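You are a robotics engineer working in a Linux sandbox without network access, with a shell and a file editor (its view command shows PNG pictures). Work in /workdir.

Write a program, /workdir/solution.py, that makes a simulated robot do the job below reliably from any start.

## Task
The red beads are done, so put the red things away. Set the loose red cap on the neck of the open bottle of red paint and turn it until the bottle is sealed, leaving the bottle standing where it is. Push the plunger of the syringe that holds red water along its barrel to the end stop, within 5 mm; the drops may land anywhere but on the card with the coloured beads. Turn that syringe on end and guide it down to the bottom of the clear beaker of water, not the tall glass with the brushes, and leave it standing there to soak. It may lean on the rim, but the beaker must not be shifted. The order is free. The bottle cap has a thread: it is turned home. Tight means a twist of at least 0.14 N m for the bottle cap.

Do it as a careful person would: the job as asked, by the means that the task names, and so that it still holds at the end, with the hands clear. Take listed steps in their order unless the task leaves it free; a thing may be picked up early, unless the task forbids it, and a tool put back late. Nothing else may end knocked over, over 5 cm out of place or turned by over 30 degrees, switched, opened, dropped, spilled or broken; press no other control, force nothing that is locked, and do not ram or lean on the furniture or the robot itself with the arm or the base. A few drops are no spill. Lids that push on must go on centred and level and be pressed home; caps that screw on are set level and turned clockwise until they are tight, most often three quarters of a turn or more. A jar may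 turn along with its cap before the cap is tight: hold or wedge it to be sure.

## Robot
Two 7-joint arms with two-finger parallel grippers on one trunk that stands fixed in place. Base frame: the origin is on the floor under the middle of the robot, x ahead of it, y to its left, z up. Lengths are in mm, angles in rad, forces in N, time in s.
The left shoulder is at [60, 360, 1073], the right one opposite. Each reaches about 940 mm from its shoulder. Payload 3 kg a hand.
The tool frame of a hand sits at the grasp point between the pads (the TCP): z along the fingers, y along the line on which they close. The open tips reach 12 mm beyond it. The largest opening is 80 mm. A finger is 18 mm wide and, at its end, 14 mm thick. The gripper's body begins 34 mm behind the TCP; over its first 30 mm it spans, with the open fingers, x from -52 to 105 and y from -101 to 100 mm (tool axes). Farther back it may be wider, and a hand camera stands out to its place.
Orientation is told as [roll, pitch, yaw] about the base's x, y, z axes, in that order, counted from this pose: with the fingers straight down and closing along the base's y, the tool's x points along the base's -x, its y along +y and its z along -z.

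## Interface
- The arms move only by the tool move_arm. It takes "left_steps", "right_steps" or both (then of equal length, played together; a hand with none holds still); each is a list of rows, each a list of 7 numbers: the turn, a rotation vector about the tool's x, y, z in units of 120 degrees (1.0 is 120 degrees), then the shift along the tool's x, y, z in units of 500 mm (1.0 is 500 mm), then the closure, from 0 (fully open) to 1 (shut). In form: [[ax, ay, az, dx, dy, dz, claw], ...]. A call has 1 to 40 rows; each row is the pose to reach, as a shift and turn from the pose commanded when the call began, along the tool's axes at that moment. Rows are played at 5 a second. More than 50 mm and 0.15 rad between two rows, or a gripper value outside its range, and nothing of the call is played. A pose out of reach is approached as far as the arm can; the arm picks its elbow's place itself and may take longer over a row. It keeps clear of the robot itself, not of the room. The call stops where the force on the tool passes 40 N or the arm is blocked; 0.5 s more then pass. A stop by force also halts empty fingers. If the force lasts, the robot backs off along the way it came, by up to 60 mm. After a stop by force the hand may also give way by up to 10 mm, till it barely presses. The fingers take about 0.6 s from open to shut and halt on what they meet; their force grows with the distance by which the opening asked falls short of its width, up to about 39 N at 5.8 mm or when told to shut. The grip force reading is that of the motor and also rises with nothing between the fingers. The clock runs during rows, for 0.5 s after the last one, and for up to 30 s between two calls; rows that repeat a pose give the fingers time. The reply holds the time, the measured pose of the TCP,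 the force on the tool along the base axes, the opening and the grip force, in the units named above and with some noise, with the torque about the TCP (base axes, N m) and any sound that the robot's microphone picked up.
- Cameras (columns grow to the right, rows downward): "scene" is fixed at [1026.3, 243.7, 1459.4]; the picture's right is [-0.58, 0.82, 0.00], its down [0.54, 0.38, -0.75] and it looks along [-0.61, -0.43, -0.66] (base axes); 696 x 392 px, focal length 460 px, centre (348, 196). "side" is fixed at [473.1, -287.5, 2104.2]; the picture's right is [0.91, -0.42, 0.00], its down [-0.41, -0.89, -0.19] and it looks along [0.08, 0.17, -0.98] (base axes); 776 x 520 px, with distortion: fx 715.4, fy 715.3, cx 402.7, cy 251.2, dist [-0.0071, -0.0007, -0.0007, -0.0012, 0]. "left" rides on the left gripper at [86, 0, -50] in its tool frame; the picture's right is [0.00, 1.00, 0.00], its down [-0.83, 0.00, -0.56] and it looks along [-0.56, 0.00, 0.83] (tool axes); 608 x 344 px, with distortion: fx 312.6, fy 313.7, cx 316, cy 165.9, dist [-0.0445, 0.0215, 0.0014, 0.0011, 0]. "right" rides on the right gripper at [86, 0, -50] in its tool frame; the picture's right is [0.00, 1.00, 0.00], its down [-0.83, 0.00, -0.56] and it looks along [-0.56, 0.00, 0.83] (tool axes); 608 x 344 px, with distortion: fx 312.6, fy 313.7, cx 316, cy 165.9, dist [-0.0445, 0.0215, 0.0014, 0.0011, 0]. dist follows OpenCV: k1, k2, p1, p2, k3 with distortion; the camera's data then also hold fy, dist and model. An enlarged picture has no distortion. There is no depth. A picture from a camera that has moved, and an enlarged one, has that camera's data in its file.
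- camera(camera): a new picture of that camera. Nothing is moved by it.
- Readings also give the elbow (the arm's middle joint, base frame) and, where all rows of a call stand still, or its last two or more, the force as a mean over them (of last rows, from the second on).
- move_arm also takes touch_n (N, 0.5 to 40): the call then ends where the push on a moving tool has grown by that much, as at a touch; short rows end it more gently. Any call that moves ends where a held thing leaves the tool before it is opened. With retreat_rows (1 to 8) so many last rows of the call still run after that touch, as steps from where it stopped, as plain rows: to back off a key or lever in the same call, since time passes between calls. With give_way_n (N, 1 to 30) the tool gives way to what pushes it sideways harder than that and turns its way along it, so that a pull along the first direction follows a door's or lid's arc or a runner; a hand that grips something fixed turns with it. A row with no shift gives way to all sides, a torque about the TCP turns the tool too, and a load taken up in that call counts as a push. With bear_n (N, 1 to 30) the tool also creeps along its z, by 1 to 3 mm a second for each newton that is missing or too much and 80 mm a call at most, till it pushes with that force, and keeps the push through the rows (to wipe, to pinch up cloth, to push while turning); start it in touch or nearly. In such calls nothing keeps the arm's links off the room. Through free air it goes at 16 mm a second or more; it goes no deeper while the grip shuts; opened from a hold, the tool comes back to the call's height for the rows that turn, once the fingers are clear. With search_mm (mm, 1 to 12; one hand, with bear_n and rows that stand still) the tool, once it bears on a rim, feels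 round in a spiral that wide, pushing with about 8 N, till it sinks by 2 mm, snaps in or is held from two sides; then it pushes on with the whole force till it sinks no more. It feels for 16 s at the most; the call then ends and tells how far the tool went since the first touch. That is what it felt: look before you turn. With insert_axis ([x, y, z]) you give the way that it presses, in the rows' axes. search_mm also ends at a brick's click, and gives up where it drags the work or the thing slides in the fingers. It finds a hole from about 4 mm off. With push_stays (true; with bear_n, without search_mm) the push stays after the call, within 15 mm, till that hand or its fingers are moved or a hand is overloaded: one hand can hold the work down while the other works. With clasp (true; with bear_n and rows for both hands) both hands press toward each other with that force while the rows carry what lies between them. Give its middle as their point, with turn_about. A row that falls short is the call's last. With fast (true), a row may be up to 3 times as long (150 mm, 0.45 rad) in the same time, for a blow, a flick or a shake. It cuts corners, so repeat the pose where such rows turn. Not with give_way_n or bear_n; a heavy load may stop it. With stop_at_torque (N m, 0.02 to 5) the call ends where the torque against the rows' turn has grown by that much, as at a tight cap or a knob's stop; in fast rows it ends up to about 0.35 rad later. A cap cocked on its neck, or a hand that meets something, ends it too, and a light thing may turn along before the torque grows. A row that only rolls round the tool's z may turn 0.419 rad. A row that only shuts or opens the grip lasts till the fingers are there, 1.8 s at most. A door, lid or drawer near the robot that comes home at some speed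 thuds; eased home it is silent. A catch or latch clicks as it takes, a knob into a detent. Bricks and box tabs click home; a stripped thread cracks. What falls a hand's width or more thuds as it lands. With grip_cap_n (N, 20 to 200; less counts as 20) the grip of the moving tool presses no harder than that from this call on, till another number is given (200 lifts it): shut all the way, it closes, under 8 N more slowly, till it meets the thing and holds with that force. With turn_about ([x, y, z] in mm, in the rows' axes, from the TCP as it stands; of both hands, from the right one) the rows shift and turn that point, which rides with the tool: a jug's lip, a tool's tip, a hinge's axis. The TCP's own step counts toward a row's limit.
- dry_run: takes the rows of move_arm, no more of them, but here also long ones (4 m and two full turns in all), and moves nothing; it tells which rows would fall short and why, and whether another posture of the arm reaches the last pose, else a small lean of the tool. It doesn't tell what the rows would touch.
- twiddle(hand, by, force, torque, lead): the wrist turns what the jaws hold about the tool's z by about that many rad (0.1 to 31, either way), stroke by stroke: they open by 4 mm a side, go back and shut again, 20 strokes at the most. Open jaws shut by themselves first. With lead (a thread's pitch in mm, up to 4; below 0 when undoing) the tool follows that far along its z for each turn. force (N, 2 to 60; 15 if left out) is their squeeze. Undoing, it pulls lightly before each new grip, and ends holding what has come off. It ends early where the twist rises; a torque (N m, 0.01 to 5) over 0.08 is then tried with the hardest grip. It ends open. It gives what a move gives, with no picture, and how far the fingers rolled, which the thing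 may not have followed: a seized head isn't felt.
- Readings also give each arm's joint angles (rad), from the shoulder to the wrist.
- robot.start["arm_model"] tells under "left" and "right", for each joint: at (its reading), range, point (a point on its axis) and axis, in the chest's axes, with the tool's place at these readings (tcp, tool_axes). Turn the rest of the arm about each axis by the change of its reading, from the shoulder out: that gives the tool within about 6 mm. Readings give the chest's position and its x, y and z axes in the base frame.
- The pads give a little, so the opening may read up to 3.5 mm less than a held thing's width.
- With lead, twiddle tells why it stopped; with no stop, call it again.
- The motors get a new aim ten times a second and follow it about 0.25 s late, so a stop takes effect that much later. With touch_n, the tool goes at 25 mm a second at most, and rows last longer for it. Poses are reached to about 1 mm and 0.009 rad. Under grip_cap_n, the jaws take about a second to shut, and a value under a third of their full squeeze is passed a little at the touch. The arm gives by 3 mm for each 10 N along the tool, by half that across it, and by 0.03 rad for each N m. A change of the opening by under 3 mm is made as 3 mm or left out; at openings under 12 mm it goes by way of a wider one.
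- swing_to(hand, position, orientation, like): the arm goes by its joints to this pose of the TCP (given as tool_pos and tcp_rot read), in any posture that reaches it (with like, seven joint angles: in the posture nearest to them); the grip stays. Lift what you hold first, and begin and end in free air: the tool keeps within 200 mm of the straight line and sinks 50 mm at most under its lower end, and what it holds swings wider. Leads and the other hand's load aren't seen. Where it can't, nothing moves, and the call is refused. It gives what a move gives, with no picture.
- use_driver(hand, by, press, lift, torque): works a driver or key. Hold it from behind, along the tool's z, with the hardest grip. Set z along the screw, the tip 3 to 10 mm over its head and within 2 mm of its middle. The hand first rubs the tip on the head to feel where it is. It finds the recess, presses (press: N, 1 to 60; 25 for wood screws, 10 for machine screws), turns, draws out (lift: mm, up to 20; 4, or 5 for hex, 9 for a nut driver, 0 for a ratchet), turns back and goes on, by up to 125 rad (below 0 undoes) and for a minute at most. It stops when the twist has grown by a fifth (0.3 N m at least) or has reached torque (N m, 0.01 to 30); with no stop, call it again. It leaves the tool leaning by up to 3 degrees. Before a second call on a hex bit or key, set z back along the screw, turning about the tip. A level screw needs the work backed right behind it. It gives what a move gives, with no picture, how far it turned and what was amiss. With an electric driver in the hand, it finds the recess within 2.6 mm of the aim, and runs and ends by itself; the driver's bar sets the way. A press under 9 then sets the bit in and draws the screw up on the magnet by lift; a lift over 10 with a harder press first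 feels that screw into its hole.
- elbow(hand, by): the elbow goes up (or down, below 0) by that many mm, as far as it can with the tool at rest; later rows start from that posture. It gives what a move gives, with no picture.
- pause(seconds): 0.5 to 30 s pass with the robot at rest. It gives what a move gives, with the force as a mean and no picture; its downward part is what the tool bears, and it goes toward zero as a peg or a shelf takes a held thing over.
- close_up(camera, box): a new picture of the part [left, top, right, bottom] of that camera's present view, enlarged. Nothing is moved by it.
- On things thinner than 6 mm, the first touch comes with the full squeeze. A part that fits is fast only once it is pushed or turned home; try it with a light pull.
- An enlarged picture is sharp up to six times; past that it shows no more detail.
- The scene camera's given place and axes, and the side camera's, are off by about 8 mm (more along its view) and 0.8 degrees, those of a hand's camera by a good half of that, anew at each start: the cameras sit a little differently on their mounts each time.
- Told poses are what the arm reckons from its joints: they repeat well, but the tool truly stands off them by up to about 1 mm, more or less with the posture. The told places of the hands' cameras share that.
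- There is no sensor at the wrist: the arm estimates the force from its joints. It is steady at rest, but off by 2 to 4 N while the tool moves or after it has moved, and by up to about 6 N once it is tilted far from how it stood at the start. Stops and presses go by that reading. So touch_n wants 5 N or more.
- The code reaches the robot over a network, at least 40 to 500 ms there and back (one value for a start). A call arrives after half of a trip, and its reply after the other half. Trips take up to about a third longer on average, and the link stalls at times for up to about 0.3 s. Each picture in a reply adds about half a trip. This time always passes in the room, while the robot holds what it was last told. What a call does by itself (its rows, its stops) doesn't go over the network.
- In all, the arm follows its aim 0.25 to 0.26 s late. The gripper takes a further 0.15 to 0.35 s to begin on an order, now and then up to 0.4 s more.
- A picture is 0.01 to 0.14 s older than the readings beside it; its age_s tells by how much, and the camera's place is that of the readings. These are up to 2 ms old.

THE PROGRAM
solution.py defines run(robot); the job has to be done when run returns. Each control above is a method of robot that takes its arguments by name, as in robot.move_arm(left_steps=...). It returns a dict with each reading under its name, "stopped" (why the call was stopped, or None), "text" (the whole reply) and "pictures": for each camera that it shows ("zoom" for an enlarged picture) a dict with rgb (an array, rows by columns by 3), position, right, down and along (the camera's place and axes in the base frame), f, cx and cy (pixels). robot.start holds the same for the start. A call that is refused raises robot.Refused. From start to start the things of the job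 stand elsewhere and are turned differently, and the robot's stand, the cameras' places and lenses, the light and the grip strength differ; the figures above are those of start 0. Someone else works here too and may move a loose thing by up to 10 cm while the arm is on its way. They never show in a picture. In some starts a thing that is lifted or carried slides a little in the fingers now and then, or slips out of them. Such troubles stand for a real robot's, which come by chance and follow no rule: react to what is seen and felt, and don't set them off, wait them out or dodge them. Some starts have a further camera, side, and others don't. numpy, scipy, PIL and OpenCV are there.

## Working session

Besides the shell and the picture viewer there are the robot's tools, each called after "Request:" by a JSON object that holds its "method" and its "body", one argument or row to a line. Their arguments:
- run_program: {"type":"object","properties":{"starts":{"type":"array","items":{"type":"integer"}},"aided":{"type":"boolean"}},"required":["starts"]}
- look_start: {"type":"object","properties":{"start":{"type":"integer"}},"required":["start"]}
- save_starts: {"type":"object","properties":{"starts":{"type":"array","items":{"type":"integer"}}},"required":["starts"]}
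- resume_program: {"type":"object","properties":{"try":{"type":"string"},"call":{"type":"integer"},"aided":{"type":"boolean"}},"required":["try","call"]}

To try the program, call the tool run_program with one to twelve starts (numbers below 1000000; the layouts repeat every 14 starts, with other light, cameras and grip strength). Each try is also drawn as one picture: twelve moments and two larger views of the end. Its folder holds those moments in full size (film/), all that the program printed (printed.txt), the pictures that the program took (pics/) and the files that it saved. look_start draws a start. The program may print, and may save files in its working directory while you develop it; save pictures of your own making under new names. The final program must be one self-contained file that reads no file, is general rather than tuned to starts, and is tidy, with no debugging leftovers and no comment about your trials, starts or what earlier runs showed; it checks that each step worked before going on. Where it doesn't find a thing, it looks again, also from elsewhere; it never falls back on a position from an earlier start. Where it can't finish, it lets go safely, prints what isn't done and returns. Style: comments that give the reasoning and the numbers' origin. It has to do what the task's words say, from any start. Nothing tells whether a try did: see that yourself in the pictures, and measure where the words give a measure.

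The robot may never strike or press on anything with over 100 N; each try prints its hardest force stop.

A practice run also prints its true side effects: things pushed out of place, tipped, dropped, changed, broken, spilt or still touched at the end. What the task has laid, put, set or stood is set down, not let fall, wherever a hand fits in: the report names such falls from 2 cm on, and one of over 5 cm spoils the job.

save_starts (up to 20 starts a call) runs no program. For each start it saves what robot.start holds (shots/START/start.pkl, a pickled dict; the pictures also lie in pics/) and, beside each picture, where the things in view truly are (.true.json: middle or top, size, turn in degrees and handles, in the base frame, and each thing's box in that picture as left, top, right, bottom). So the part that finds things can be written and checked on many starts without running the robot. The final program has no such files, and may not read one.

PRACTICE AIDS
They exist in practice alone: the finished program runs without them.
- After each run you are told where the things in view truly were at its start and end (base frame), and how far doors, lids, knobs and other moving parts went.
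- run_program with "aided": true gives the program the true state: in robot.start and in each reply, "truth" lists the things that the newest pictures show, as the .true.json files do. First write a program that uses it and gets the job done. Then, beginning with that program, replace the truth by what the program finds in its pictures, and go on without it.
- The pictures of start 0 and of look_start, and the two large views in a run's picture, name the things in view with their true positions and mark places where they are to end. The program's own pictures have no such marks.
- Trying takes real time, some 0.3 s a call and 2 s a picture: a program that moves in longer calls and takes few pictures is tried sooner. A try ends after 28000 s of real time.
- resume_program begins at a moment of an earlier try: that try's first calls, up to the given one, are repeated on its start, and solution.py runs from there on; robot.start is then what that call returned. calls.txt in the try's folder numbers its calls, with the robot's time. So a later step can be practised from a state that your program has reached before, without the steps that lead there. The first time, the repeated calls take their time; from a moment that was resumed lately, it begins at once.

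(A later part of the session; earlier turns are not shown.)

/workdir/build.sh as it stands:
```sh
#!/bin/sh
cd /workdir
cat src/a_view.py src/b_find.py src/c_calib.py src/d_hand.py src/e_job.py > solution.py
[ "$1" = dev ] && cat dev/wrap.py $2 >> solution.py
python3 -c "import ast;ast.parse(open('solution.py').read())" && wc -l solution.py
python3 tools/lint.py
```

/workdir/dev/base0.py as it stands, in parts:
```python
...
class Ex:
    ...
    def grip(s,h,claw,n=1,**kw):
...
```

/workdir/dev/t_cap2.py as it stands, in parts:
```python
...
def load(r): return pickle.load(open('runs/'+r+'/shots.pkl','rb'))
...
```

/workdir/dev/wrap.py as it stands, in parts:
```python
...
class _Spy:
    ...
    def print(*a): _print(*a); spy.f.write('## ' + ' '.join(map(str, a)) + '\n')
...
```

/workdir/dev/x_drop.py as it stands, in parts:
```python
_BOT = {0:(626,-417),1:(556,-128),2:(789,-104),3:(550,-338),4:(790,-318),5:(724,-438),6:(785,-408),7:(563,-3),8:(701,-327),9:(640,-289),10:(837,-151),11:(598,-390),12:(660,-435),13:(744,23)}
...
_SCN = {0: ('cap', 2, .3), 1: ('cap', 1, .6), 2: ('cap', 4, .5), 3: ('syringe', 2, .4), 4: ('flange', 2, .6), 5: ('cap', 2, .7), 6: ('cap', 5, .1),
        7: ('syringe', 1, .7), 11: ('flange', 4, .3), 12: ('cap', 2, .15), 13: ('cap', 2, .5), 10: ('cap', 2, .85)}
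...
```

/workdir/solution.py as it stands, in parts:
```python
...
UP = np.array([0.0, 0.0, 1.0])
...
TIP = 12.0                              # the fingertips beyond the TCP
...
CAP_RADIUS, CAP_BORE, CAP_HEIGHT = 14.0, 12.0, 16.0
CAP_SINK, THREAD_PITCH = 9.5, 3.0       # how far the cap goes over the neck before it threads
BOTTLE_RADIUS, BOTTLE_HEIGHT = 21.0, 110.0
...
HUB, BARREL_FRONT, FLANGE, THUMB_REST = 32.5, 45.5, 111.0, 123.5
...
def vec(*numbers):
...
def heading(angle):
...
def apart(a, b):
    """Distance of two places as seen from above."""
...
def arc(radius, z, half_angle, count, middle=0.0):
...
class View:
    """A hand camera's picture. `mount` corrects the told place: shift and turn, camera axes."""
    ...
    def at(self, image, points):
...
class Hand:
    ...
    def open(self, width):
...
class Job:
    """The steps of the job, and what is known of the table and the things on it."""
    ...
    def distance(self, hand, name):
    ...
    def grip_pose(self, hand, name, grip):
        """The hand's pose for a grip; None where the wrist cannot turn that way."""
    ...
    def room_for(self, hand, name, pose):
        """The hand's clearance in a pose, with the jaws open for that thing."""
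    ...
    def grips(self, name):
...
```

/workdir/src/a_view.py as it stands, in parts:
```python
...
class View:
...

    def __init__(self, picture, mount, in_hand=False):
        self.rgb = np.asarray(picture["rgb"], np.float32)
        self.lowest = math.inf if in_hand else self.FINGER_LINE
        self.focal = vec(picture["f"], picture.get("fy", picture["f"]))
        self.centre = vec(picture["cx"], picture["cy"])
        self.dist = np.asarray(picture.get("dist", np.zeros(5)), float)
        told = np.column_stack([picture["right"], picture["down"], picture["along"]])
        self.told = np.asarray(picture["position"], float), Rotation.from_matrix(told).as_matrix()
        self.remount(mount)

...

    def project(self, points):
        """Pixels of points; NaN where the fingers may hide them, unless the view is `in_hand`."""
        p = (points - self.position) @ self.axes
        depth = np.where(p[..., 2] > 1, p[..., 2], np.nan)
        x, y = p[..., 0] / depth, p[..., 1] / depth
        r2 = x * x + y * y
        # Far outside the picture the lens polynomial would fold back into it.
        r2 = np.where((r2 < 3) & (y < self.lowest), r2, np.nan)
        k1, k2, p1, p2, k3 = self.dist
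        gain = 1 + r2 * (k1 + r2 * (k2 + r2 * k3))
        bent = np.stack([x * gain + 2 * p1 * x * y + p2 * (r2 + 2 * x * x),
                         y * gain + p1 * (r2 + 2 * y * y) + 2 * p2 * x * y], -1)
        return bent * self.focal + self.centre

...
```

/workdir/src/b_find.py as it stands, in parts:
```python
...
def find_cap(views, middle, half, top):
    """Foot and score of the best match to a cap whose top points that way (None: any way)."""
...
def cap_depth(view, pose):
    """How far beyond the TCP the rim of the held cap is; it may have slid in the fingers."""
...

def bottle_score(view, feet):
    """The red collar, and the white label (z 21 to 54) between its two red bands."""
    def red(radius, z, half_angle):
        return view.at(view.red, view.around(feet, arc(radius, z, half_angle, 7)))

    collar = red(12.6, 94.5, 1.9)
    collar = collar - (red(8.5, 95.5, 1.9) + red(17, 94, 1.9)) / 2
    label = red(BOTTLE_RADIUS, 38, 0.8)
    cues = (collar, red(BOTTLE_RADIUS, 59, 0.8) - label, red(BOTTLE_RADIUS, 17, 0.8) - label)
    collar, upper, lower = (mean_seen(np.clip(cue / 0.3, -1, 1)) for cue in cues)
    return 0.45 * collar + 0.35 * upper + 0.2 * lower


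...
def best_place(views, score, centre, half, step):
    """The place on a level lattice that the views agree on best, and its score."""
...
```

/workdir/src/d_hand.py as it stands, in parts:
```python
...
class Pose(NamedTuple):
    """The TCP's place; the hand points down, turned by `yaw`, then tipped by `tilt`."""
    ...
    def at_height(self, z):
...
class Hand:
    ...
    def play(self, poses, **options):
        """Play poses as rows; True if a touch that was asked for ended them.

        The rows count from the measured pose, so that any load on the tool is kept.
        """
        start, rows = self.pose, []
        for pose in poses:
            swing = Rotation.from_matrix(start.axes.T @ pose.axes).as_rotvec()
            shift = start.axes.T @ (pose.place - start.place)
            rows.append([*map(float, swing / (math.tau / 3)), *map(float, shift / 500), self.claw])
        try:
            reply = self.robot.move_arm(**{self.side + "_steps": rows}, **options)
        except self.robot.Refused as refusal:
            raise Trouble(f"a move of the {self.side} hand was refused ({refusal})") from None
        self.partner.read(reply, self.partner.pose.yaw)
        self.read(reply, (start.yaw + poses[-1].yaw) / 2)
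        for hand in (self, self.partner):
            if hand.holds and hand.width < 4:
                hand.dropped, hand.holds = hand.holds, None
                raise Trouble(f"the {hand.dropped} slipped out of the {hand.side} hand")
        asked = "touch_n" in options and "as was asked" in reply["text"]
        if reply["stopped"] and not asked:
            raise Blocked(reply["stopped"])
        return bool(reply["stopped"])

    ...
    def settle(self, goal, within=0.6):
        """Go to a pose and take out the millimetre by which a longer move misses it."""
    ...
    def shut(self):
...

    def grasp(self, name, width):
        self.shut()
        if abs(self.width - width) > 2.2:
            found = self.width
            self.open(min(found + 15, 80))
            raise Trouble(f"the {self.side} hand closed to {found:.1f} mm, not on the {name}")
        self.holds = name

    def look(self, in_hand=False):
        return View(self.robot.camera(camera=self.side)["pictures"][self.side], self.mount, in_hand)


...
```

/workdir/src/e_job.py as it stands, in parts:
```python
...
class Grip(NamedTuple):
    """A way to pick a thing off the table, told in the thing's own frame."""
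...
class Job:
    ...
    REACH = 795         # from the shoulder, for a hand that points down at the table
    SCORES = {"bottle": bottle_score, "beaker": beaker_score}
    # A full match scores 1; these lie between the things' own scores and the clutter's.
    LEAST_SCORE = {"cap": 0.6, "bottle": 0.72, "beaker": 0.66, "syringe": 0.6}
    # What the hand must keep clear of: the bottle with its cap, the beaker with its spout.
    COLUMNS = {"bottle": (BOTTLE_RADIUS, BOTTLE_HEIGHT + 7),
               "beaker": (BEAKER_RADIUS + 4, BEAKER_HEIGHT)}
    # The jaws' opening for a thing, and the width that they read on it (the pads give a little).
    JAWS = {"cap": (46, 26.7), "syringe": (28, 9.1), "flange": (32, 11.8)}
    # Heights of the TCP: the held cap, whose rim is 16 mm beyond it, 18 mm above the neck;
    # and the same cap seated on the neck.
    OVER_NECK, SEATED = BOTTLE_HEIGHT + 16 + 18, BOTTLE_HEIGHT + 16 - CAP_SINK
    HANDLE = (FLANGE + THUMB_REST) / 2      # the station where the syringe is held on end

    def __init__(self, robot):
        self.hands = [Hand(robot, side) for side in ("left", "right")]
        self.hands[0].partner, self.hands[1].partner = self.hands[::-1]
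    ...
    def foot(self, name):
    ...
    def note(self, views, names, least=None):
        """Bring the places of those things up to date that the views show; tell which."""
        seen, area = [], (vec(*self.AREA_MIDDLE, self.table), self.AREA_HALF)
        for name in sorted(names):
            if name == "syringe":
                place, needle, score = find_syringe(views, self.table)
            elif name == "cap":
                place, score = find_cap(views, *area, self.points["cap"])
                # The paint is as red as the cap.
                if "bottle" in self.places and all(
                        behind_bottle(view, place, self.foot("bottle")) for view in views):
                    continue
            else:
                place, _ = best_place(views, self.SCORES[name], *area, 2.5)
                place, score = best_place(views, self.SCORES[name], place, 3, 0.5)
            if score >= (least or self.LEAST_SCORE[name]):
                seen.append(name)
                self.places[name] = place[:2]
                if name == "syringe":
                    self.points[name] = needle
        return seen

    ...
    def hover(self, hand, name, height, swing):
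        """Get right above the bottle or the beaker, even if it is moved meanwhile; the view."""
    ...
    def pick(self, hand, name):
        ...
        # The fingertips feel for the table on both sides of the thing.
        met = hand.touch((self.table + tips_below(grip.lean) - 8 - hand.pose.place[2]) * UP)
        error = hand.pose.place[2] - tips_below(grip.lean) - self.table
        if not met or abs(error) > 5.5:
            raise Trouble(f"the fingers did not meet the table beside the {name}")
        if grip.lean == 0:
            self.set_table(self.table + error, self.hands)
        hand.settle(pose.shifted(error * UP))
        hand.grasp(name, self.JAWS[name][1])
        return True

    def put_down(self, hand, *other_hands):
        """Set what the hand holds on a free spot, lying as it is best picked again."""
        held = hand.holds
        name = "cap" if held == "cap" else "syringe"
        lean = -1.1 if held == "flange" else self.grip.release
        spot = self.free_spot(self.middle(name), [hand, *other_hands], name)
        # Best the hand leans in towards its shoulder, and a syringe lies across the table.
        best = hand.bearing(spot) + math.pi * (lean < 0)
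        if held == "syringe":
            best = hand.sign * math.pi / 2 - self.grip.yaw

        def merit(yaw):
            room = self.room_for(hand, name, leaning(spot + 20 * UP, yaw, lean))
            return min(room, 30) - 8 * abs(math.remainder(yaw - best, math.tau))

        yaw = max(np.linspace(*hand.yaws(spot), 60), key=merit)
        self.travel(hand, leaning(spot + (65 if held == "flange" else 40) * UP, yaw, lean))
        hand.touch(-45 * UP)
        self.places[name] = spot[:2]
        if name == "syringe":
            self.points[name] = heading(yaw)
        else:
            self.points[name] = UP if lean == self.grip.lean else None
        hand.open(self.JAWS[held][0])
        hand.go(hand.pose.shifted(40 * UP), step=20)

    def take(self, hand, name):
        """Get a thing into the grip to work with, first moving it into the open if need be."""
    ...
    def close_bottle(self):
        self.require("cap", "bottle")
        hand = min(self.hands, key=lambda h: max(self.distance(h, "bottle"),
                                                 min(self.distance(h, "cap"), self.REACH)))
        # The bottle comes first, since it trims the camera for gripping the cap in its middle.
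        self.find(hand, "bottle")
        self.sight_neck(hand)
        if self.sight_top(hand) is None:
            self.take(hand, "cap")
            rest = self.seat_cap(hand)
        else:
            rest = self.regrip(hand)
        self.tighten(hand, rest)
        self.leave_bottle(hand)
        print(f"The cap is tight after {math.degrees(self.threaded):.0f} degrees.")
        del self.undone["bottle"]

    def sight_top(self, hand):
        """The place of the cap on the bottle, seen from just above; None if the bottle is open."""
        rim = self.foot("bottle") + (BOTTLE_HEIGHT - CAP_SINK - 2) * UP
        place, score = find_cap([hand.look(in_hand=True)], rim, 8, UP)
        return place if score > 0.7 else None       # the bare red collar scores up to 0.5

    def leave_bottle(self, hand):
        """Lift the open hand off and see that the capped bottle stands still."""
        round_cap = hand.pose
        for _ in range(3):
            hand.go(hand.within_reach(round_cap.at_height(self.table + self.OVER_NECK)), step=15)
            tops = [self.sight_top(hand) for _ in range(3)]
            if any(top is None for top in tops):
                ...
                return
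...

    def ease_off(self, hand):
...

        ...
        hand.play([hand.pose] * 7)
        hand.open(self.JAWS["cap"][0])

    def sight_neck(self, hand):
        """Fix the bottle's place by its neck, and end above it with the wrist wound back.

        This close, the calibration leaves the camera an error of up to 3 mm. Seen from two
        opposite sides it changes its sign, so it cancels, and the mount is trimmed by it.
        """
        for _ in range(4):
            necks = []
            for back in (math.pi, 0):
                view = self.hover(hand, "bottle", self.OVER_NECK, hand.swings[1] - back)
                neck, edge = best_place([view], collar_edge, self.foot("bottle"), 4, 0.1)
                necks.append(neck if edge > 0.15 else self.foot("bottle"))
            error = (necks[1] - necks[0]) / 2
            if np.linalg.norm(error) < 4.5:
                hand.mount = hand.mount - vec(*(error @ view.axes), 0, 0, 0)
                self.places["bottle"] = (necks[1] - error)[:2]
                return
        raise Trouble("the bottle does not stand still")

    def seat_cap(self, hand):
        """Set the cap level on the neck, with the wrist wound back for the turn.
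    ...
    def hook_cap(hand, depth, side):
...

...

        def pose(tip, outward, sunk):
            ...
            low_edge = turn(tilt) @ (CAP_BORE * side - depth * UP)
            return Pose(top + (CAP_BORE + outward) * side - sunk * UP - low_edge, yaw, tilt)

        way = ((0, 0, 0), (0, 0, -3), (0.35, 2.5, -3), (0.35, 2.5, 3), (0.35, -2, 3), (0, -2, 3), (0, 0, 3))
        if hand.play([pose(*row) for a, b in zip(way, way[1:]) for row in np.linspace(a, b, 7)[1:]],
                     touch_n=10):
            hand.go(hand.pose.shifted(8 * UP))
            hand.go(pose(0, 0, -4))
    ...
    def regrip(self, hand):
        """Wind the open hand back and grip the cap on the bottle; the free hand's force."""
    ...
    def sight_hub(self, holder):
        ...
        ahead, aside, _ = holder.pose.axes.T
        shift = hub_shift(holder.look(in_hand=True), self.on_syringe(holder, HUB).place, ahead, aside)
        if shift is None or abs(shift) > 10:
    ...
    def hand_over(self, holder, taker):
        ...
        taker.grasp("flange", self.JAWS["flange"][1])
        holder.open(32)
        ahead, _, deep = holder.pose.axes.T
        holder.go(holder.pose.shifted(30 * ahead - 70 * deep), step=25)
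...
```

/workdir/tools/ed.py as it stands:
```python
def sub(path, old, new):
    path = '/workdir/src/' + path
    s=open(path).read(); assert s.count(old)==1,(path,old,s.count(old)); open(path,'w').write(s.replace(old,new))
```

```bash
cd /workdir && cat > dev/t_room.py <<'EOF'
import pickle, sys, numpy as np
sys.path.insert(0,'/workdir')
from solution import *
class R: start=pickle.load(open('shots/0/start.pkl','rb'))
rng=np.random.default_rng(0)
def trial(kind, other, lo, hi, n=40):
    ok=0
    for _ in range(n):
        j=Job(R); 
        c=vec(rng.uniform(560,790), rng.uniform(-420,0) if other=='bottle' else rng.uniform(10,360),0)
        j.places[other]=c[:2]
        while True:
            p=c+rng.uniform(lo,hi)*heading(rng.uniform(0,7)); d=heading(rng.uniform(0,7))
            if kind!='syringe' or min(apart(p+s*d,c) for s in range(-65,60,5))>j.COLUMNS[other][0]+8: break
        name='syringe' if kind=='syringe' else 'cap'
        j.places[name]=(p+(30*d if name=='syringe' else 0))[:2]
        j.points[name]={'syringe':d,'up':UP,'down':-UP,'side':d}[kind]
        h=min(j.hands,key=lambda h:j.distance(h,name))
        if j.distance(h,name)>795: ok+=1; continue
        ok+=any(j.room_for(h,name,j.grip_pose(h,name,g))>=4 for g in j.grips(name))
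    return ok/n
for kind,other,bins in (('syringe','beaker',(50,70,90,110,130,160)),('syringe','bottle',(32,50,70,90,110,140)),('up','bottle',(36,45,55,70,90)),('side','bottle',(36,45,55,70,90,130,200)),('down','bottle',(36,45,55,70,90))):
    print(kind,other,[(lo,trial(kind,other,lo,hi)) for lo,hi in zip(bins,bins[1:])],flush=True)
EOF
python3 dev/t_room.py
```

```text
syringe beaker [(50, 0.05), (70, 0.525), (90, 0.775), (110, 0.85), (130, 0.95)]
syringe bottle [(32, 0.075), (50, 0.7), (70, 0.775), (90, 0.95), (110, 0.975)]
up bottle [(36, 0.025), (45, 0.45), (55, 0.925), (70, 0.975)]
side bottle [(36, 0.05), (45, 0.075), (55, 0.2), (70, 0.425), (90, 0.925), (130, 1.0)]
down bottle [(36, 0.025), (45, 0.525), (55, 0.975), (70, 1.0)]
```

```bash
cd /workdir && PYTHONPATH=tools python3 - <<'EOF'
from ed import sub
sub('e_job.py','''        self.sight_neck(hand)
        if self.sight_top(hand) is None:
            self.take(hand, "cap")
            rest = self.seat_cap(hand)
        else:
            rest = self.regrip(hand)
''','''        hand.open(self.JAWS["cap"][0])
        self.sight_neck(hand)
        view = hand.look(in_hand=True)
        top = seated_cap(view, self.foot("bottle"))
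        if top is not None and apart(top, self.foot("bottle")) < 5:
            rest = self.regrip(hand)
        else:
            if mouth_covered(view, self.foot("bottle")):
                self.pluck_cap(hand)
            self.take(hand, "cap")
            rest = self.seat_cap(hand)
''')
sub('e_job.py','''    def sight_top(self, hand):
        """The place of the cap on the bottle, seen from just above; None if the bottle is open."""
        rim = self.foot("bottle") + (BOTTLE_HEIGHT - CAP_SINK - 2) * UP
        place, score = find_cap([hand.look(in_hand=True)], rim, 8, UP)
        return place if score > 0.7 else None       # the bare red collar scores up to 0.5
''','''    def pluck_cap(self, hand):
        """Put a cap that has fallen on to the neck's rim back on the table."""
        # The fingertips stay 2 mm above the rim, so that they cannot pinch the bottle.
        hand.settle(hand.pose.at_height(self.table + BOTTLE_HEIGHT + TIP + 2))
        hand.grasp("cap")
        self.grip, self.points["cap"] = Grip(0, 0, 0, 0, False), None
        self.put_down(hand)
''')
sub('e_job.py','''[self.sight_top(hand) for _ in range(3)]''','''[seated_cap(hand.look(in_hand=True), self.foot("bottle")) for _ in range(3)]''')
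sub('b_find.py','''def bottle_score(view, feet):''','''def seated_cap(view, foot):
    """The place of a cap that sits level over the bottle's neck; None if none does."""
    place, score = find_cap([view], foot + (BOTTLE_HEIGHT - CAP_SINK - 1) * UP, 8, UP)
    return place if score > 0.8 else None       # the bare red collar scores up to 0.5


def mouth_covered(view, foot):
    """Whether something red lies on the mouth of the bottle's clear neck."""
    return np.mean(view.at(view.red, foot + arc(6, BOTTLE_HEIGHT + 3, 3, 16)) > 0.45) > 0.7


def bottle_score(view, feet):''')
sub('e_job.py','''        if hand.play([pose(*row) for a, b in zip(way, way[1:]) for row in np.linspace(a, b, 7)[1:]],
                     touch_n=10):
''','''        rows = [pose(*row) for a, b in zip(way, way[1:]) for row in np.linspace(a, b, 7)[1:]]
        if hand.play(rows, touch_n=10) or np.linalg.norm(hand.pose.tilt) > 0.05:
''')
sub('e_job.py','''            return Pose(top + (CAP_BORE + outward) * side - sunk * UP - low_edge, yaw, tilt)

        way = ((0, 0, 0), (0, 0, -3), (0.35, 2.5, -3), (0.35, 2.5, 3), (0.35, -2, 3), (0, -2, 3), (0, 0, 3))
''','''            # The wound-back wrist needs slack to tip, so it unwinds by as much.
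            return Pose(top + (CAP_BORE + outward) * side - sunk * UP - low_edge, yaw - tip, tilt)

        way = ((0, 0, 0), (0, 0, -3), (0.35, 2.5, -3), (0.35, 2.5, 3), (0.35, -2, 3),
               (0, -2, 3), (0, 0, 3))
''')
sub('e_job.py','''        if name == "syringe":
            # To work with: by the barrel's back half, with the camera over the needle.
            return [Grip(station - HUB, yaw, lean, lean, yaw > 0 and lean == 0 and station >= 70)
                    for station in (86, 78, 70, 62, 54) for yaw in (math.pi, 0)
                    for lean in (0, 0.17, 0.3, -0.3, -0.55)]
        top, all_round = self.points["cap"][2], np.arange(0, math.tau, 0.1)
        if top > 0:
            return [Grip(0, yaw, lean, lean, lean == 0)
                    for yaw in all_round for lean in (0, 0.17, 0.3, 0.5)]
        # A fallen cap is tipped as far as the hand can lean at the table, and settles by itself:
        # from its side on to its rim, from upside down on to its side.
        return ([Grip(0, yaw, lean, -0.85, False) for yaw in (all_round if top else [math.pi])
                 for lean in (0.5, 0.3, 0)]
                + [Grip(0, yaw, lean, 0.6, False) for yaw in (all_round if top else [0])
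                   for lean in (-0.7, -0.5, -0.3, 0)])
''','''        leans = (0, 0.17, 0.3, 0.5, -0.3, -0.55, -0.75)     # any more and the hand meets the table
        if name == "syringe":
            # To work with: by the barrel's back half, with the camera over the needle.
            # Jaws that close on it askew turn it their way.
            return [Grip(station - HUB, yaw + skew, lean, lean,
                         yaw > 0 and skew == lean == 0 and station >= 70)
                    for station, yaw, skew, lean
                    in product((86, 78, 70, 62, 54), (math.pi, 0), (0, 0.6, -0.6), leans)]
        top, all_round = self.points["cap"][2], np.arange(0, math.tau, 0.1)
        grips = [Grip(0, yaw, lean, lean, top > 0 and lean == 0)
                 for yaw, lean in product(all_round, leans)]
        if top <= 0:
            # A fallen cap is tipped as far as the hand can lean, and settles by itself:
            # from its side on to its rim, from upside down on to its side.
            for release, side_yaw in ((-0.85, math.pi), (0.6, 0)):
                grips += [Grip(0, yaw, lean, release, False)
                          for yaw, lean in product(all_round if top else [side_yaw], leans)
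                          if abs(release - lean) > 0.8]
        return grips
''')
sub('e_job.py','''        hand.grasp(name, self.JAWS[name][1])
        return True
''','''        hand.grasp(name, self.JAWS[name][1] if grip.fit else None)
        if name == "cap" and self.points[name][2] < 1:
            self.points[name] = None
        return True
''')
sub('e_job.py','''            self.points[name] = heading(yaw)
        else:
            self.points[name] = UP if lean == self.grip.lean else None
''','''            self.points[name] = heading(yaw)
''')
sub('e_job.py','''"syringe": (28, 9.1)''','''"syringe": (36, 9.1)''')
sub('e_job.py','''        holder.open(32)
''','''        holder.open(self.JAWS["syringe"][0])
''')
sub('d_hand.py','''    def grasp(self, name, width):
        self.shut()
        if abs(self.width - width) > 2.2:
''','''    def grasp(self, name, width=None):
        """Shut the jaws on a thing, and check its width if it has to be held in one way."""
        self.shut()
        if self.width < 4 or (width and abs(self.width - width) > 2.2):
''')
sub('d_hand.py','''f"the {hand.dropped} slipped out of the {hand.side} hand"''','''f"the {hand.side} hand lost its grip on the {hand.dropped}"''')
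EOF
./build.sh; python3 dev/t_room.py; cat > dev/t_top.py <<'EOF'
import pickle, sys, numpy as np
sys.path.insert(0,'/workdir')
from solution import *
for r in sys.argv[1:]:
    S=pickle.load(open(r+'/shots.pkl','rb'))
    o=[]
    for s in [s for s in S if 'sight_top' in s['where'] or ('sight_neck' in s['where'] and 'seat' not in s['where'] and s['where'].endswith('hover>look'))][:7]:
        b=vec(*s['T']['bot'][:2],s['table']); vi=View(s['pic'],s['mount'],True)
        c,cs=find_cap([vi],b+99.5*UP,8,UP)
        o.append(f"{'L' if 'leave' in s['where'] else ''}{cs:.2f}/{apart(c,b):.0f}/{np.mean(vi.at(vi.red, b + arc(6, BOTTLE_HEIGHT + 3, 3, 16)) > 0.45):.1f}")
    print(r[5:],' '.join(o))
EOF
python3 dev/t_top.py runs/023* runs/022*
```

```text
1308 solution.py
undefined set() set() unused set() long [210, 218, 232, 347, 584, 731, 883, 904, 1163, 1183, 1201]
syringe beaker [(50, 0.75), (70, 0.925), (90, 0.975), (110, 1.0), (130, 1.0)]
syringe bottle [(32, 0.45), (50, 0.925), (70, 0.975), (90, 1.0), (110, 1.0)]
up bottle [(36, 0.025), (45, 0.45), (55, 0.925), (70, 0.975)]
side bottle [(36, 0.05), (45, 0.2), (55, 0.975), (70, 1.0), (90, 1.0), (130, 1.0)]
down bottle [(36, 0.025), (45, 0.525), (55, 0.975), (70, 1.0)]
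023_start36 0.32/13/0.0 0.44/6/0.0 0.44/3/0.0 L1.00/3/1.0 L1.00/3/1.0 L1.00/3/1.0
023_start37 0.25/6/0.0 0.44/5/0.0 0.44/4/0.0 0.25/6/0.0 0.44/5/0.0 0.44/4/0.0 0.24/5/0.0
023_start42 0.33/5/0.0 0.44/4/0.0 0.44/4/0.0 0.35/4/0.0 0.44/4/0.0 0.44/4/0.0 L1.00/3/1.0
023_start43 0.36/5/0.0 0.44/5/0.0 0.44/4/0.0 0.37/5/0.0 0.44/4/0.0 0.44/4/0.0 L1.00/4/1.0
023_start44 0.27/4/0.1 0.44/4/0.0 0.44/4/0.0 0.94/2/1.0 0.67/4/0.4 0.66/4/0.4
023_start45 0.28/5/0.0 0.44/5/0.0 0.44/5/0.0 L1.00/4/1.0 L1.00/3/1.0 L0.98/4/1.0
023_start46 0.30/4/0.1 0.44/3/0.0 0.44/3/0.0 L1.00/3/1.0 L1.00/3/1.0 L1.00/3/1.0
023_start47 0.33/3/0.2 0.44/4/0.0 0.44/5/0.0 0.32/3/0.2 0.44/4/0.0 0.44/4/0.0 L1.00/5/1.0
022_start31 0.25/4/0.2 0.44/5/0.0
022_start32 0.23/8/0.1 0.44/3/0.0
022_start33 0.35/4/0.1 0.44/5/0.0
022_start34 0.30/5/0.0 0.44/5/0.0
022_start36 0.27/11/0.0 0.44/4/0.0
022_start37 0.28/7/0.0 0.44/5/0.0
022_start41 0.25/3/0.0 0.48/4/0.0
022_start42 0.33/5/0.0 0.44/5/0.0
```

```bash
cd /workdir && PYTHONPATH=tools python3 - <<'EOF'
from ed import sub
sub('e_job.py','''        self.sight_neck(hand)
        view = hand.look(in_hand=True)
        top = seated_cap(view, self.foot("bottle"))
        if top is not None and apart(top, self.foot("bottle")) < 5:
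            rest = self.regrip(hand)
        else:
            if mouth_covered(view, self.foot("bottle")):
                self.pluck_cap(hand)
''','''        scores = [seated_cap(view, self.foot("bottle"))[1] for view in self.sight_neck(hand)]
        if min(scores) > 0.85:
            rest = self.regrip(hand)
        else:
            if max(scores) > 0.6:
                self.pluck_cap(hand)
''')
sub('e_job.py','''            tops = [seated_cap(hand.look(in_hand=True), self.foot("bottle")) for _ in range(3)]
            if any(top is None for top in tops):
''','''            tops, scores = zip(*(seated_cap(hand.look(), self.foot("bottle")) for _ in range(3)))
            if max(scores) < 0.7:
''')
sub('b_find.py','''    """The place of a cap that sits level over the bottle's neck; None if none does."""
    place, score = find_cap([view], foot + (BOTTLE_HEIGHT - CAP_SINK - 1) * UP, 8, UP)
    return place if score > 0.8 else None       # the bare red collar scores up to 0.5


def mouth_covered(view, foot):
    """Whether something red lies on the mouth of the bottle's clear neck."""
    return np.mean(view.at(view.red, foot + arc(6, BOTTLE_HEIGHT + 3, 3, 16)) > 0.45) > 0.7
''','''    """Place and score of a cap that sits level over the bottle's neck, seen from just above.

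    Such a cap scores about 1, one that hangs askew on the rim 0.65 and more, and the red
    collar of the open bottle up to 0.5.
    """
    return find_cap([view.whole()], foot + (BOTTLE_HEIGHT - CAP_SINK - 2) * UP, 8, UP)
''')
sub('e_job.py','''        """Fix the bottle's place by its neck, and end above it with the wrist wound back.

        This close, the calibration leaves the camera an error of up to 3 mm. Seen from two
        opposite sides it changes its sign, so it cancels, and the mount is trimmed by it.
        """
        for _ in range(4):
            necks = []
            for back in (math.pi, 0):
                view = self.hover(hand, "bottle", self.OVER_NECK, hand.swings[1] - back)
                neck, edge = best_place([view], collar_edge, self.foot("bottle"), 4, 0.1)
                necks.append(neck if edge > 0.15 else self.foot("bottle"))
            error = (necks[1] - necks[0]) / 2
            if np.linalg.norm(error) < 4.5:
                hand.mount = hand.mount - vec(*(error @ view.axes), 0, 0, 0)
                self.places["bottle"] = (necks[1] - error)[:2]
                return
''','''        """Fix the bottle's place by two views of its neck, and end with the wrist wound back.

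        This close, the calibration leaves the camera an error of up to 3 mm. Between opposite
        sides it changes its sign, so it cancels, and the mount is trimmed by it.
        """
        for _ in range(4):
            views, necks = [], []
            for back in (math.pi, 0):
                views.append(self.hover(hand, "bottle", self.OVER_NECK, hand.swings[1] - back))
                neck, edge = best_place(views[-1:], collar_edge, self.foot("bottle"), 4, 0.1)
                necks.append(neck if edge > 0.15 else self.foot("bottle"))
            error = (necks[1] - necks[0]) / 2
            if np.linalg.norm(error) < 4.5:
                hand.mount = hand.mount - vec(*(error @ views[1].axes), 0, 0, 0)
                self.places["bottle"] = (necks[1] - error)[:2]
                return views
''')
sub('e_job.py','''            self.sight_neck(hand)
            depth = cap_depth(hand.look(in_hand=True), hand.pose)
''','''            view = self.sight_neck(hand)[-1]
            depth = cap_depth(view.whole(), hand.pose)
''')
sub('e_job.py','''holder.look(in_hand=True)''','''holder.look().whole()''')
sub('e_job.py','''[hand.look(in_hand=True)]''','''[hand.look().whole()]''')
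sub('d_hand.py','''    def look(self, in_hand=False):
        return View(self.robot.camera(camera=self.side)["pictures"][self.side], self.mount, in_hand)
''','''    def look(self):
        return View(self.robot.camera(camera=self.side)["pictures"][self.side], self.mount)
''')
sub('a_view.py','''    def __init__(self, picture, mount, in_hand=False):''','''    def __init__(self, picture, mount):''')
sub('a_view.py','''math.inf if in_hand else self.FINGER_LINE''','''self.FINGER_LINE''')
sub('a_view.py','''    def project(self, points):
        """Pixels of points; NaN where the fingers may hide them, unless the view is `in_hand`."""
''','''    def whole(self):
        """The view with the fingers' part left in, for what is between them or right below."""
        self.lowest = math.inf
        return self

    def project(self, points):
        """Pixels of points; NaN where the fingers may hide them."""
''')
EOF
grep -n in_hand src/*; sed -i "s/_SCN = .*/_SCN = {2: ('cap', 4, .5), 4: ('flange', 2, .6), 6: ('cap', 5, .1), 8: ('cap', 4, .9), 1: ('cap', 4, .2), 3: ('syringe', 2, .8), 5: ('flange', 2, .9), 0: ('cap', 3, .5),/" dev/x_drop.py; ./build.sh dev dev/x_drop.py
```

```text
1384 solution.py
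undefined set() set() unused set() long [215, 223, 237, 350, 587, 734, 886, 907, 1164, 1202]
```

```bash
cd /workdir && cat >> dev/x_drop.py <<'EOF'
_TIP = {9: 1, 11: 2, 12: 1, 13: 2}
for k in _TIP: _SCN.pop(k, None)
_grips0, _pick0 = Job.grips, Job.pick
_tips = {'n': 0}
def _want(job):
    b = job.places['bottle']; lay = min(_BOT, key=lambda k: apart(_BOT[k], b))
    return _tips['n'] < _TIP.get(lay, 0)
def _grips(self, name):
    if name == 'cap' and _want(self):
        if self.points['cap'][2] > 0: return [Grip(0, y, 0.5, -0.85, False) for y in np.arange(0, 6.3, .1)]
        return [Grip(0, 0, 0.5, -0.85, False), Grip(0, math.pi, -0.75, 0.6, False)]
    return _grips0(self, name)
def _pick(self, hand, name):
    want = name == 'cap' and _want(self)
    ok = _pick0(self, hand, name)
    if name == 'cap': print('PICK', ok, np.round(self.grip, 2))
    if ok and want: _tips['n'] += 1; self.points['cap'] = None
    return ok
Job.grips, Job.pick = _grips, _pick
_insp0 = Job.inspect_cap
def _insp(self, hand):
    _insp0(self, hand); print('LIE', self.points['cap'].round(2), self.places['cap'].round(1), hand.robot.T.get('cap'))
Job.inspect_cap = _insp
EOF
./build.sh dev dev/x_drop.py
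```

```text
1407 solution.py
undefined set() set() unused set() long [215, 223, 237, 350, 587, 734, 886, 907, 1164, 1202]
```

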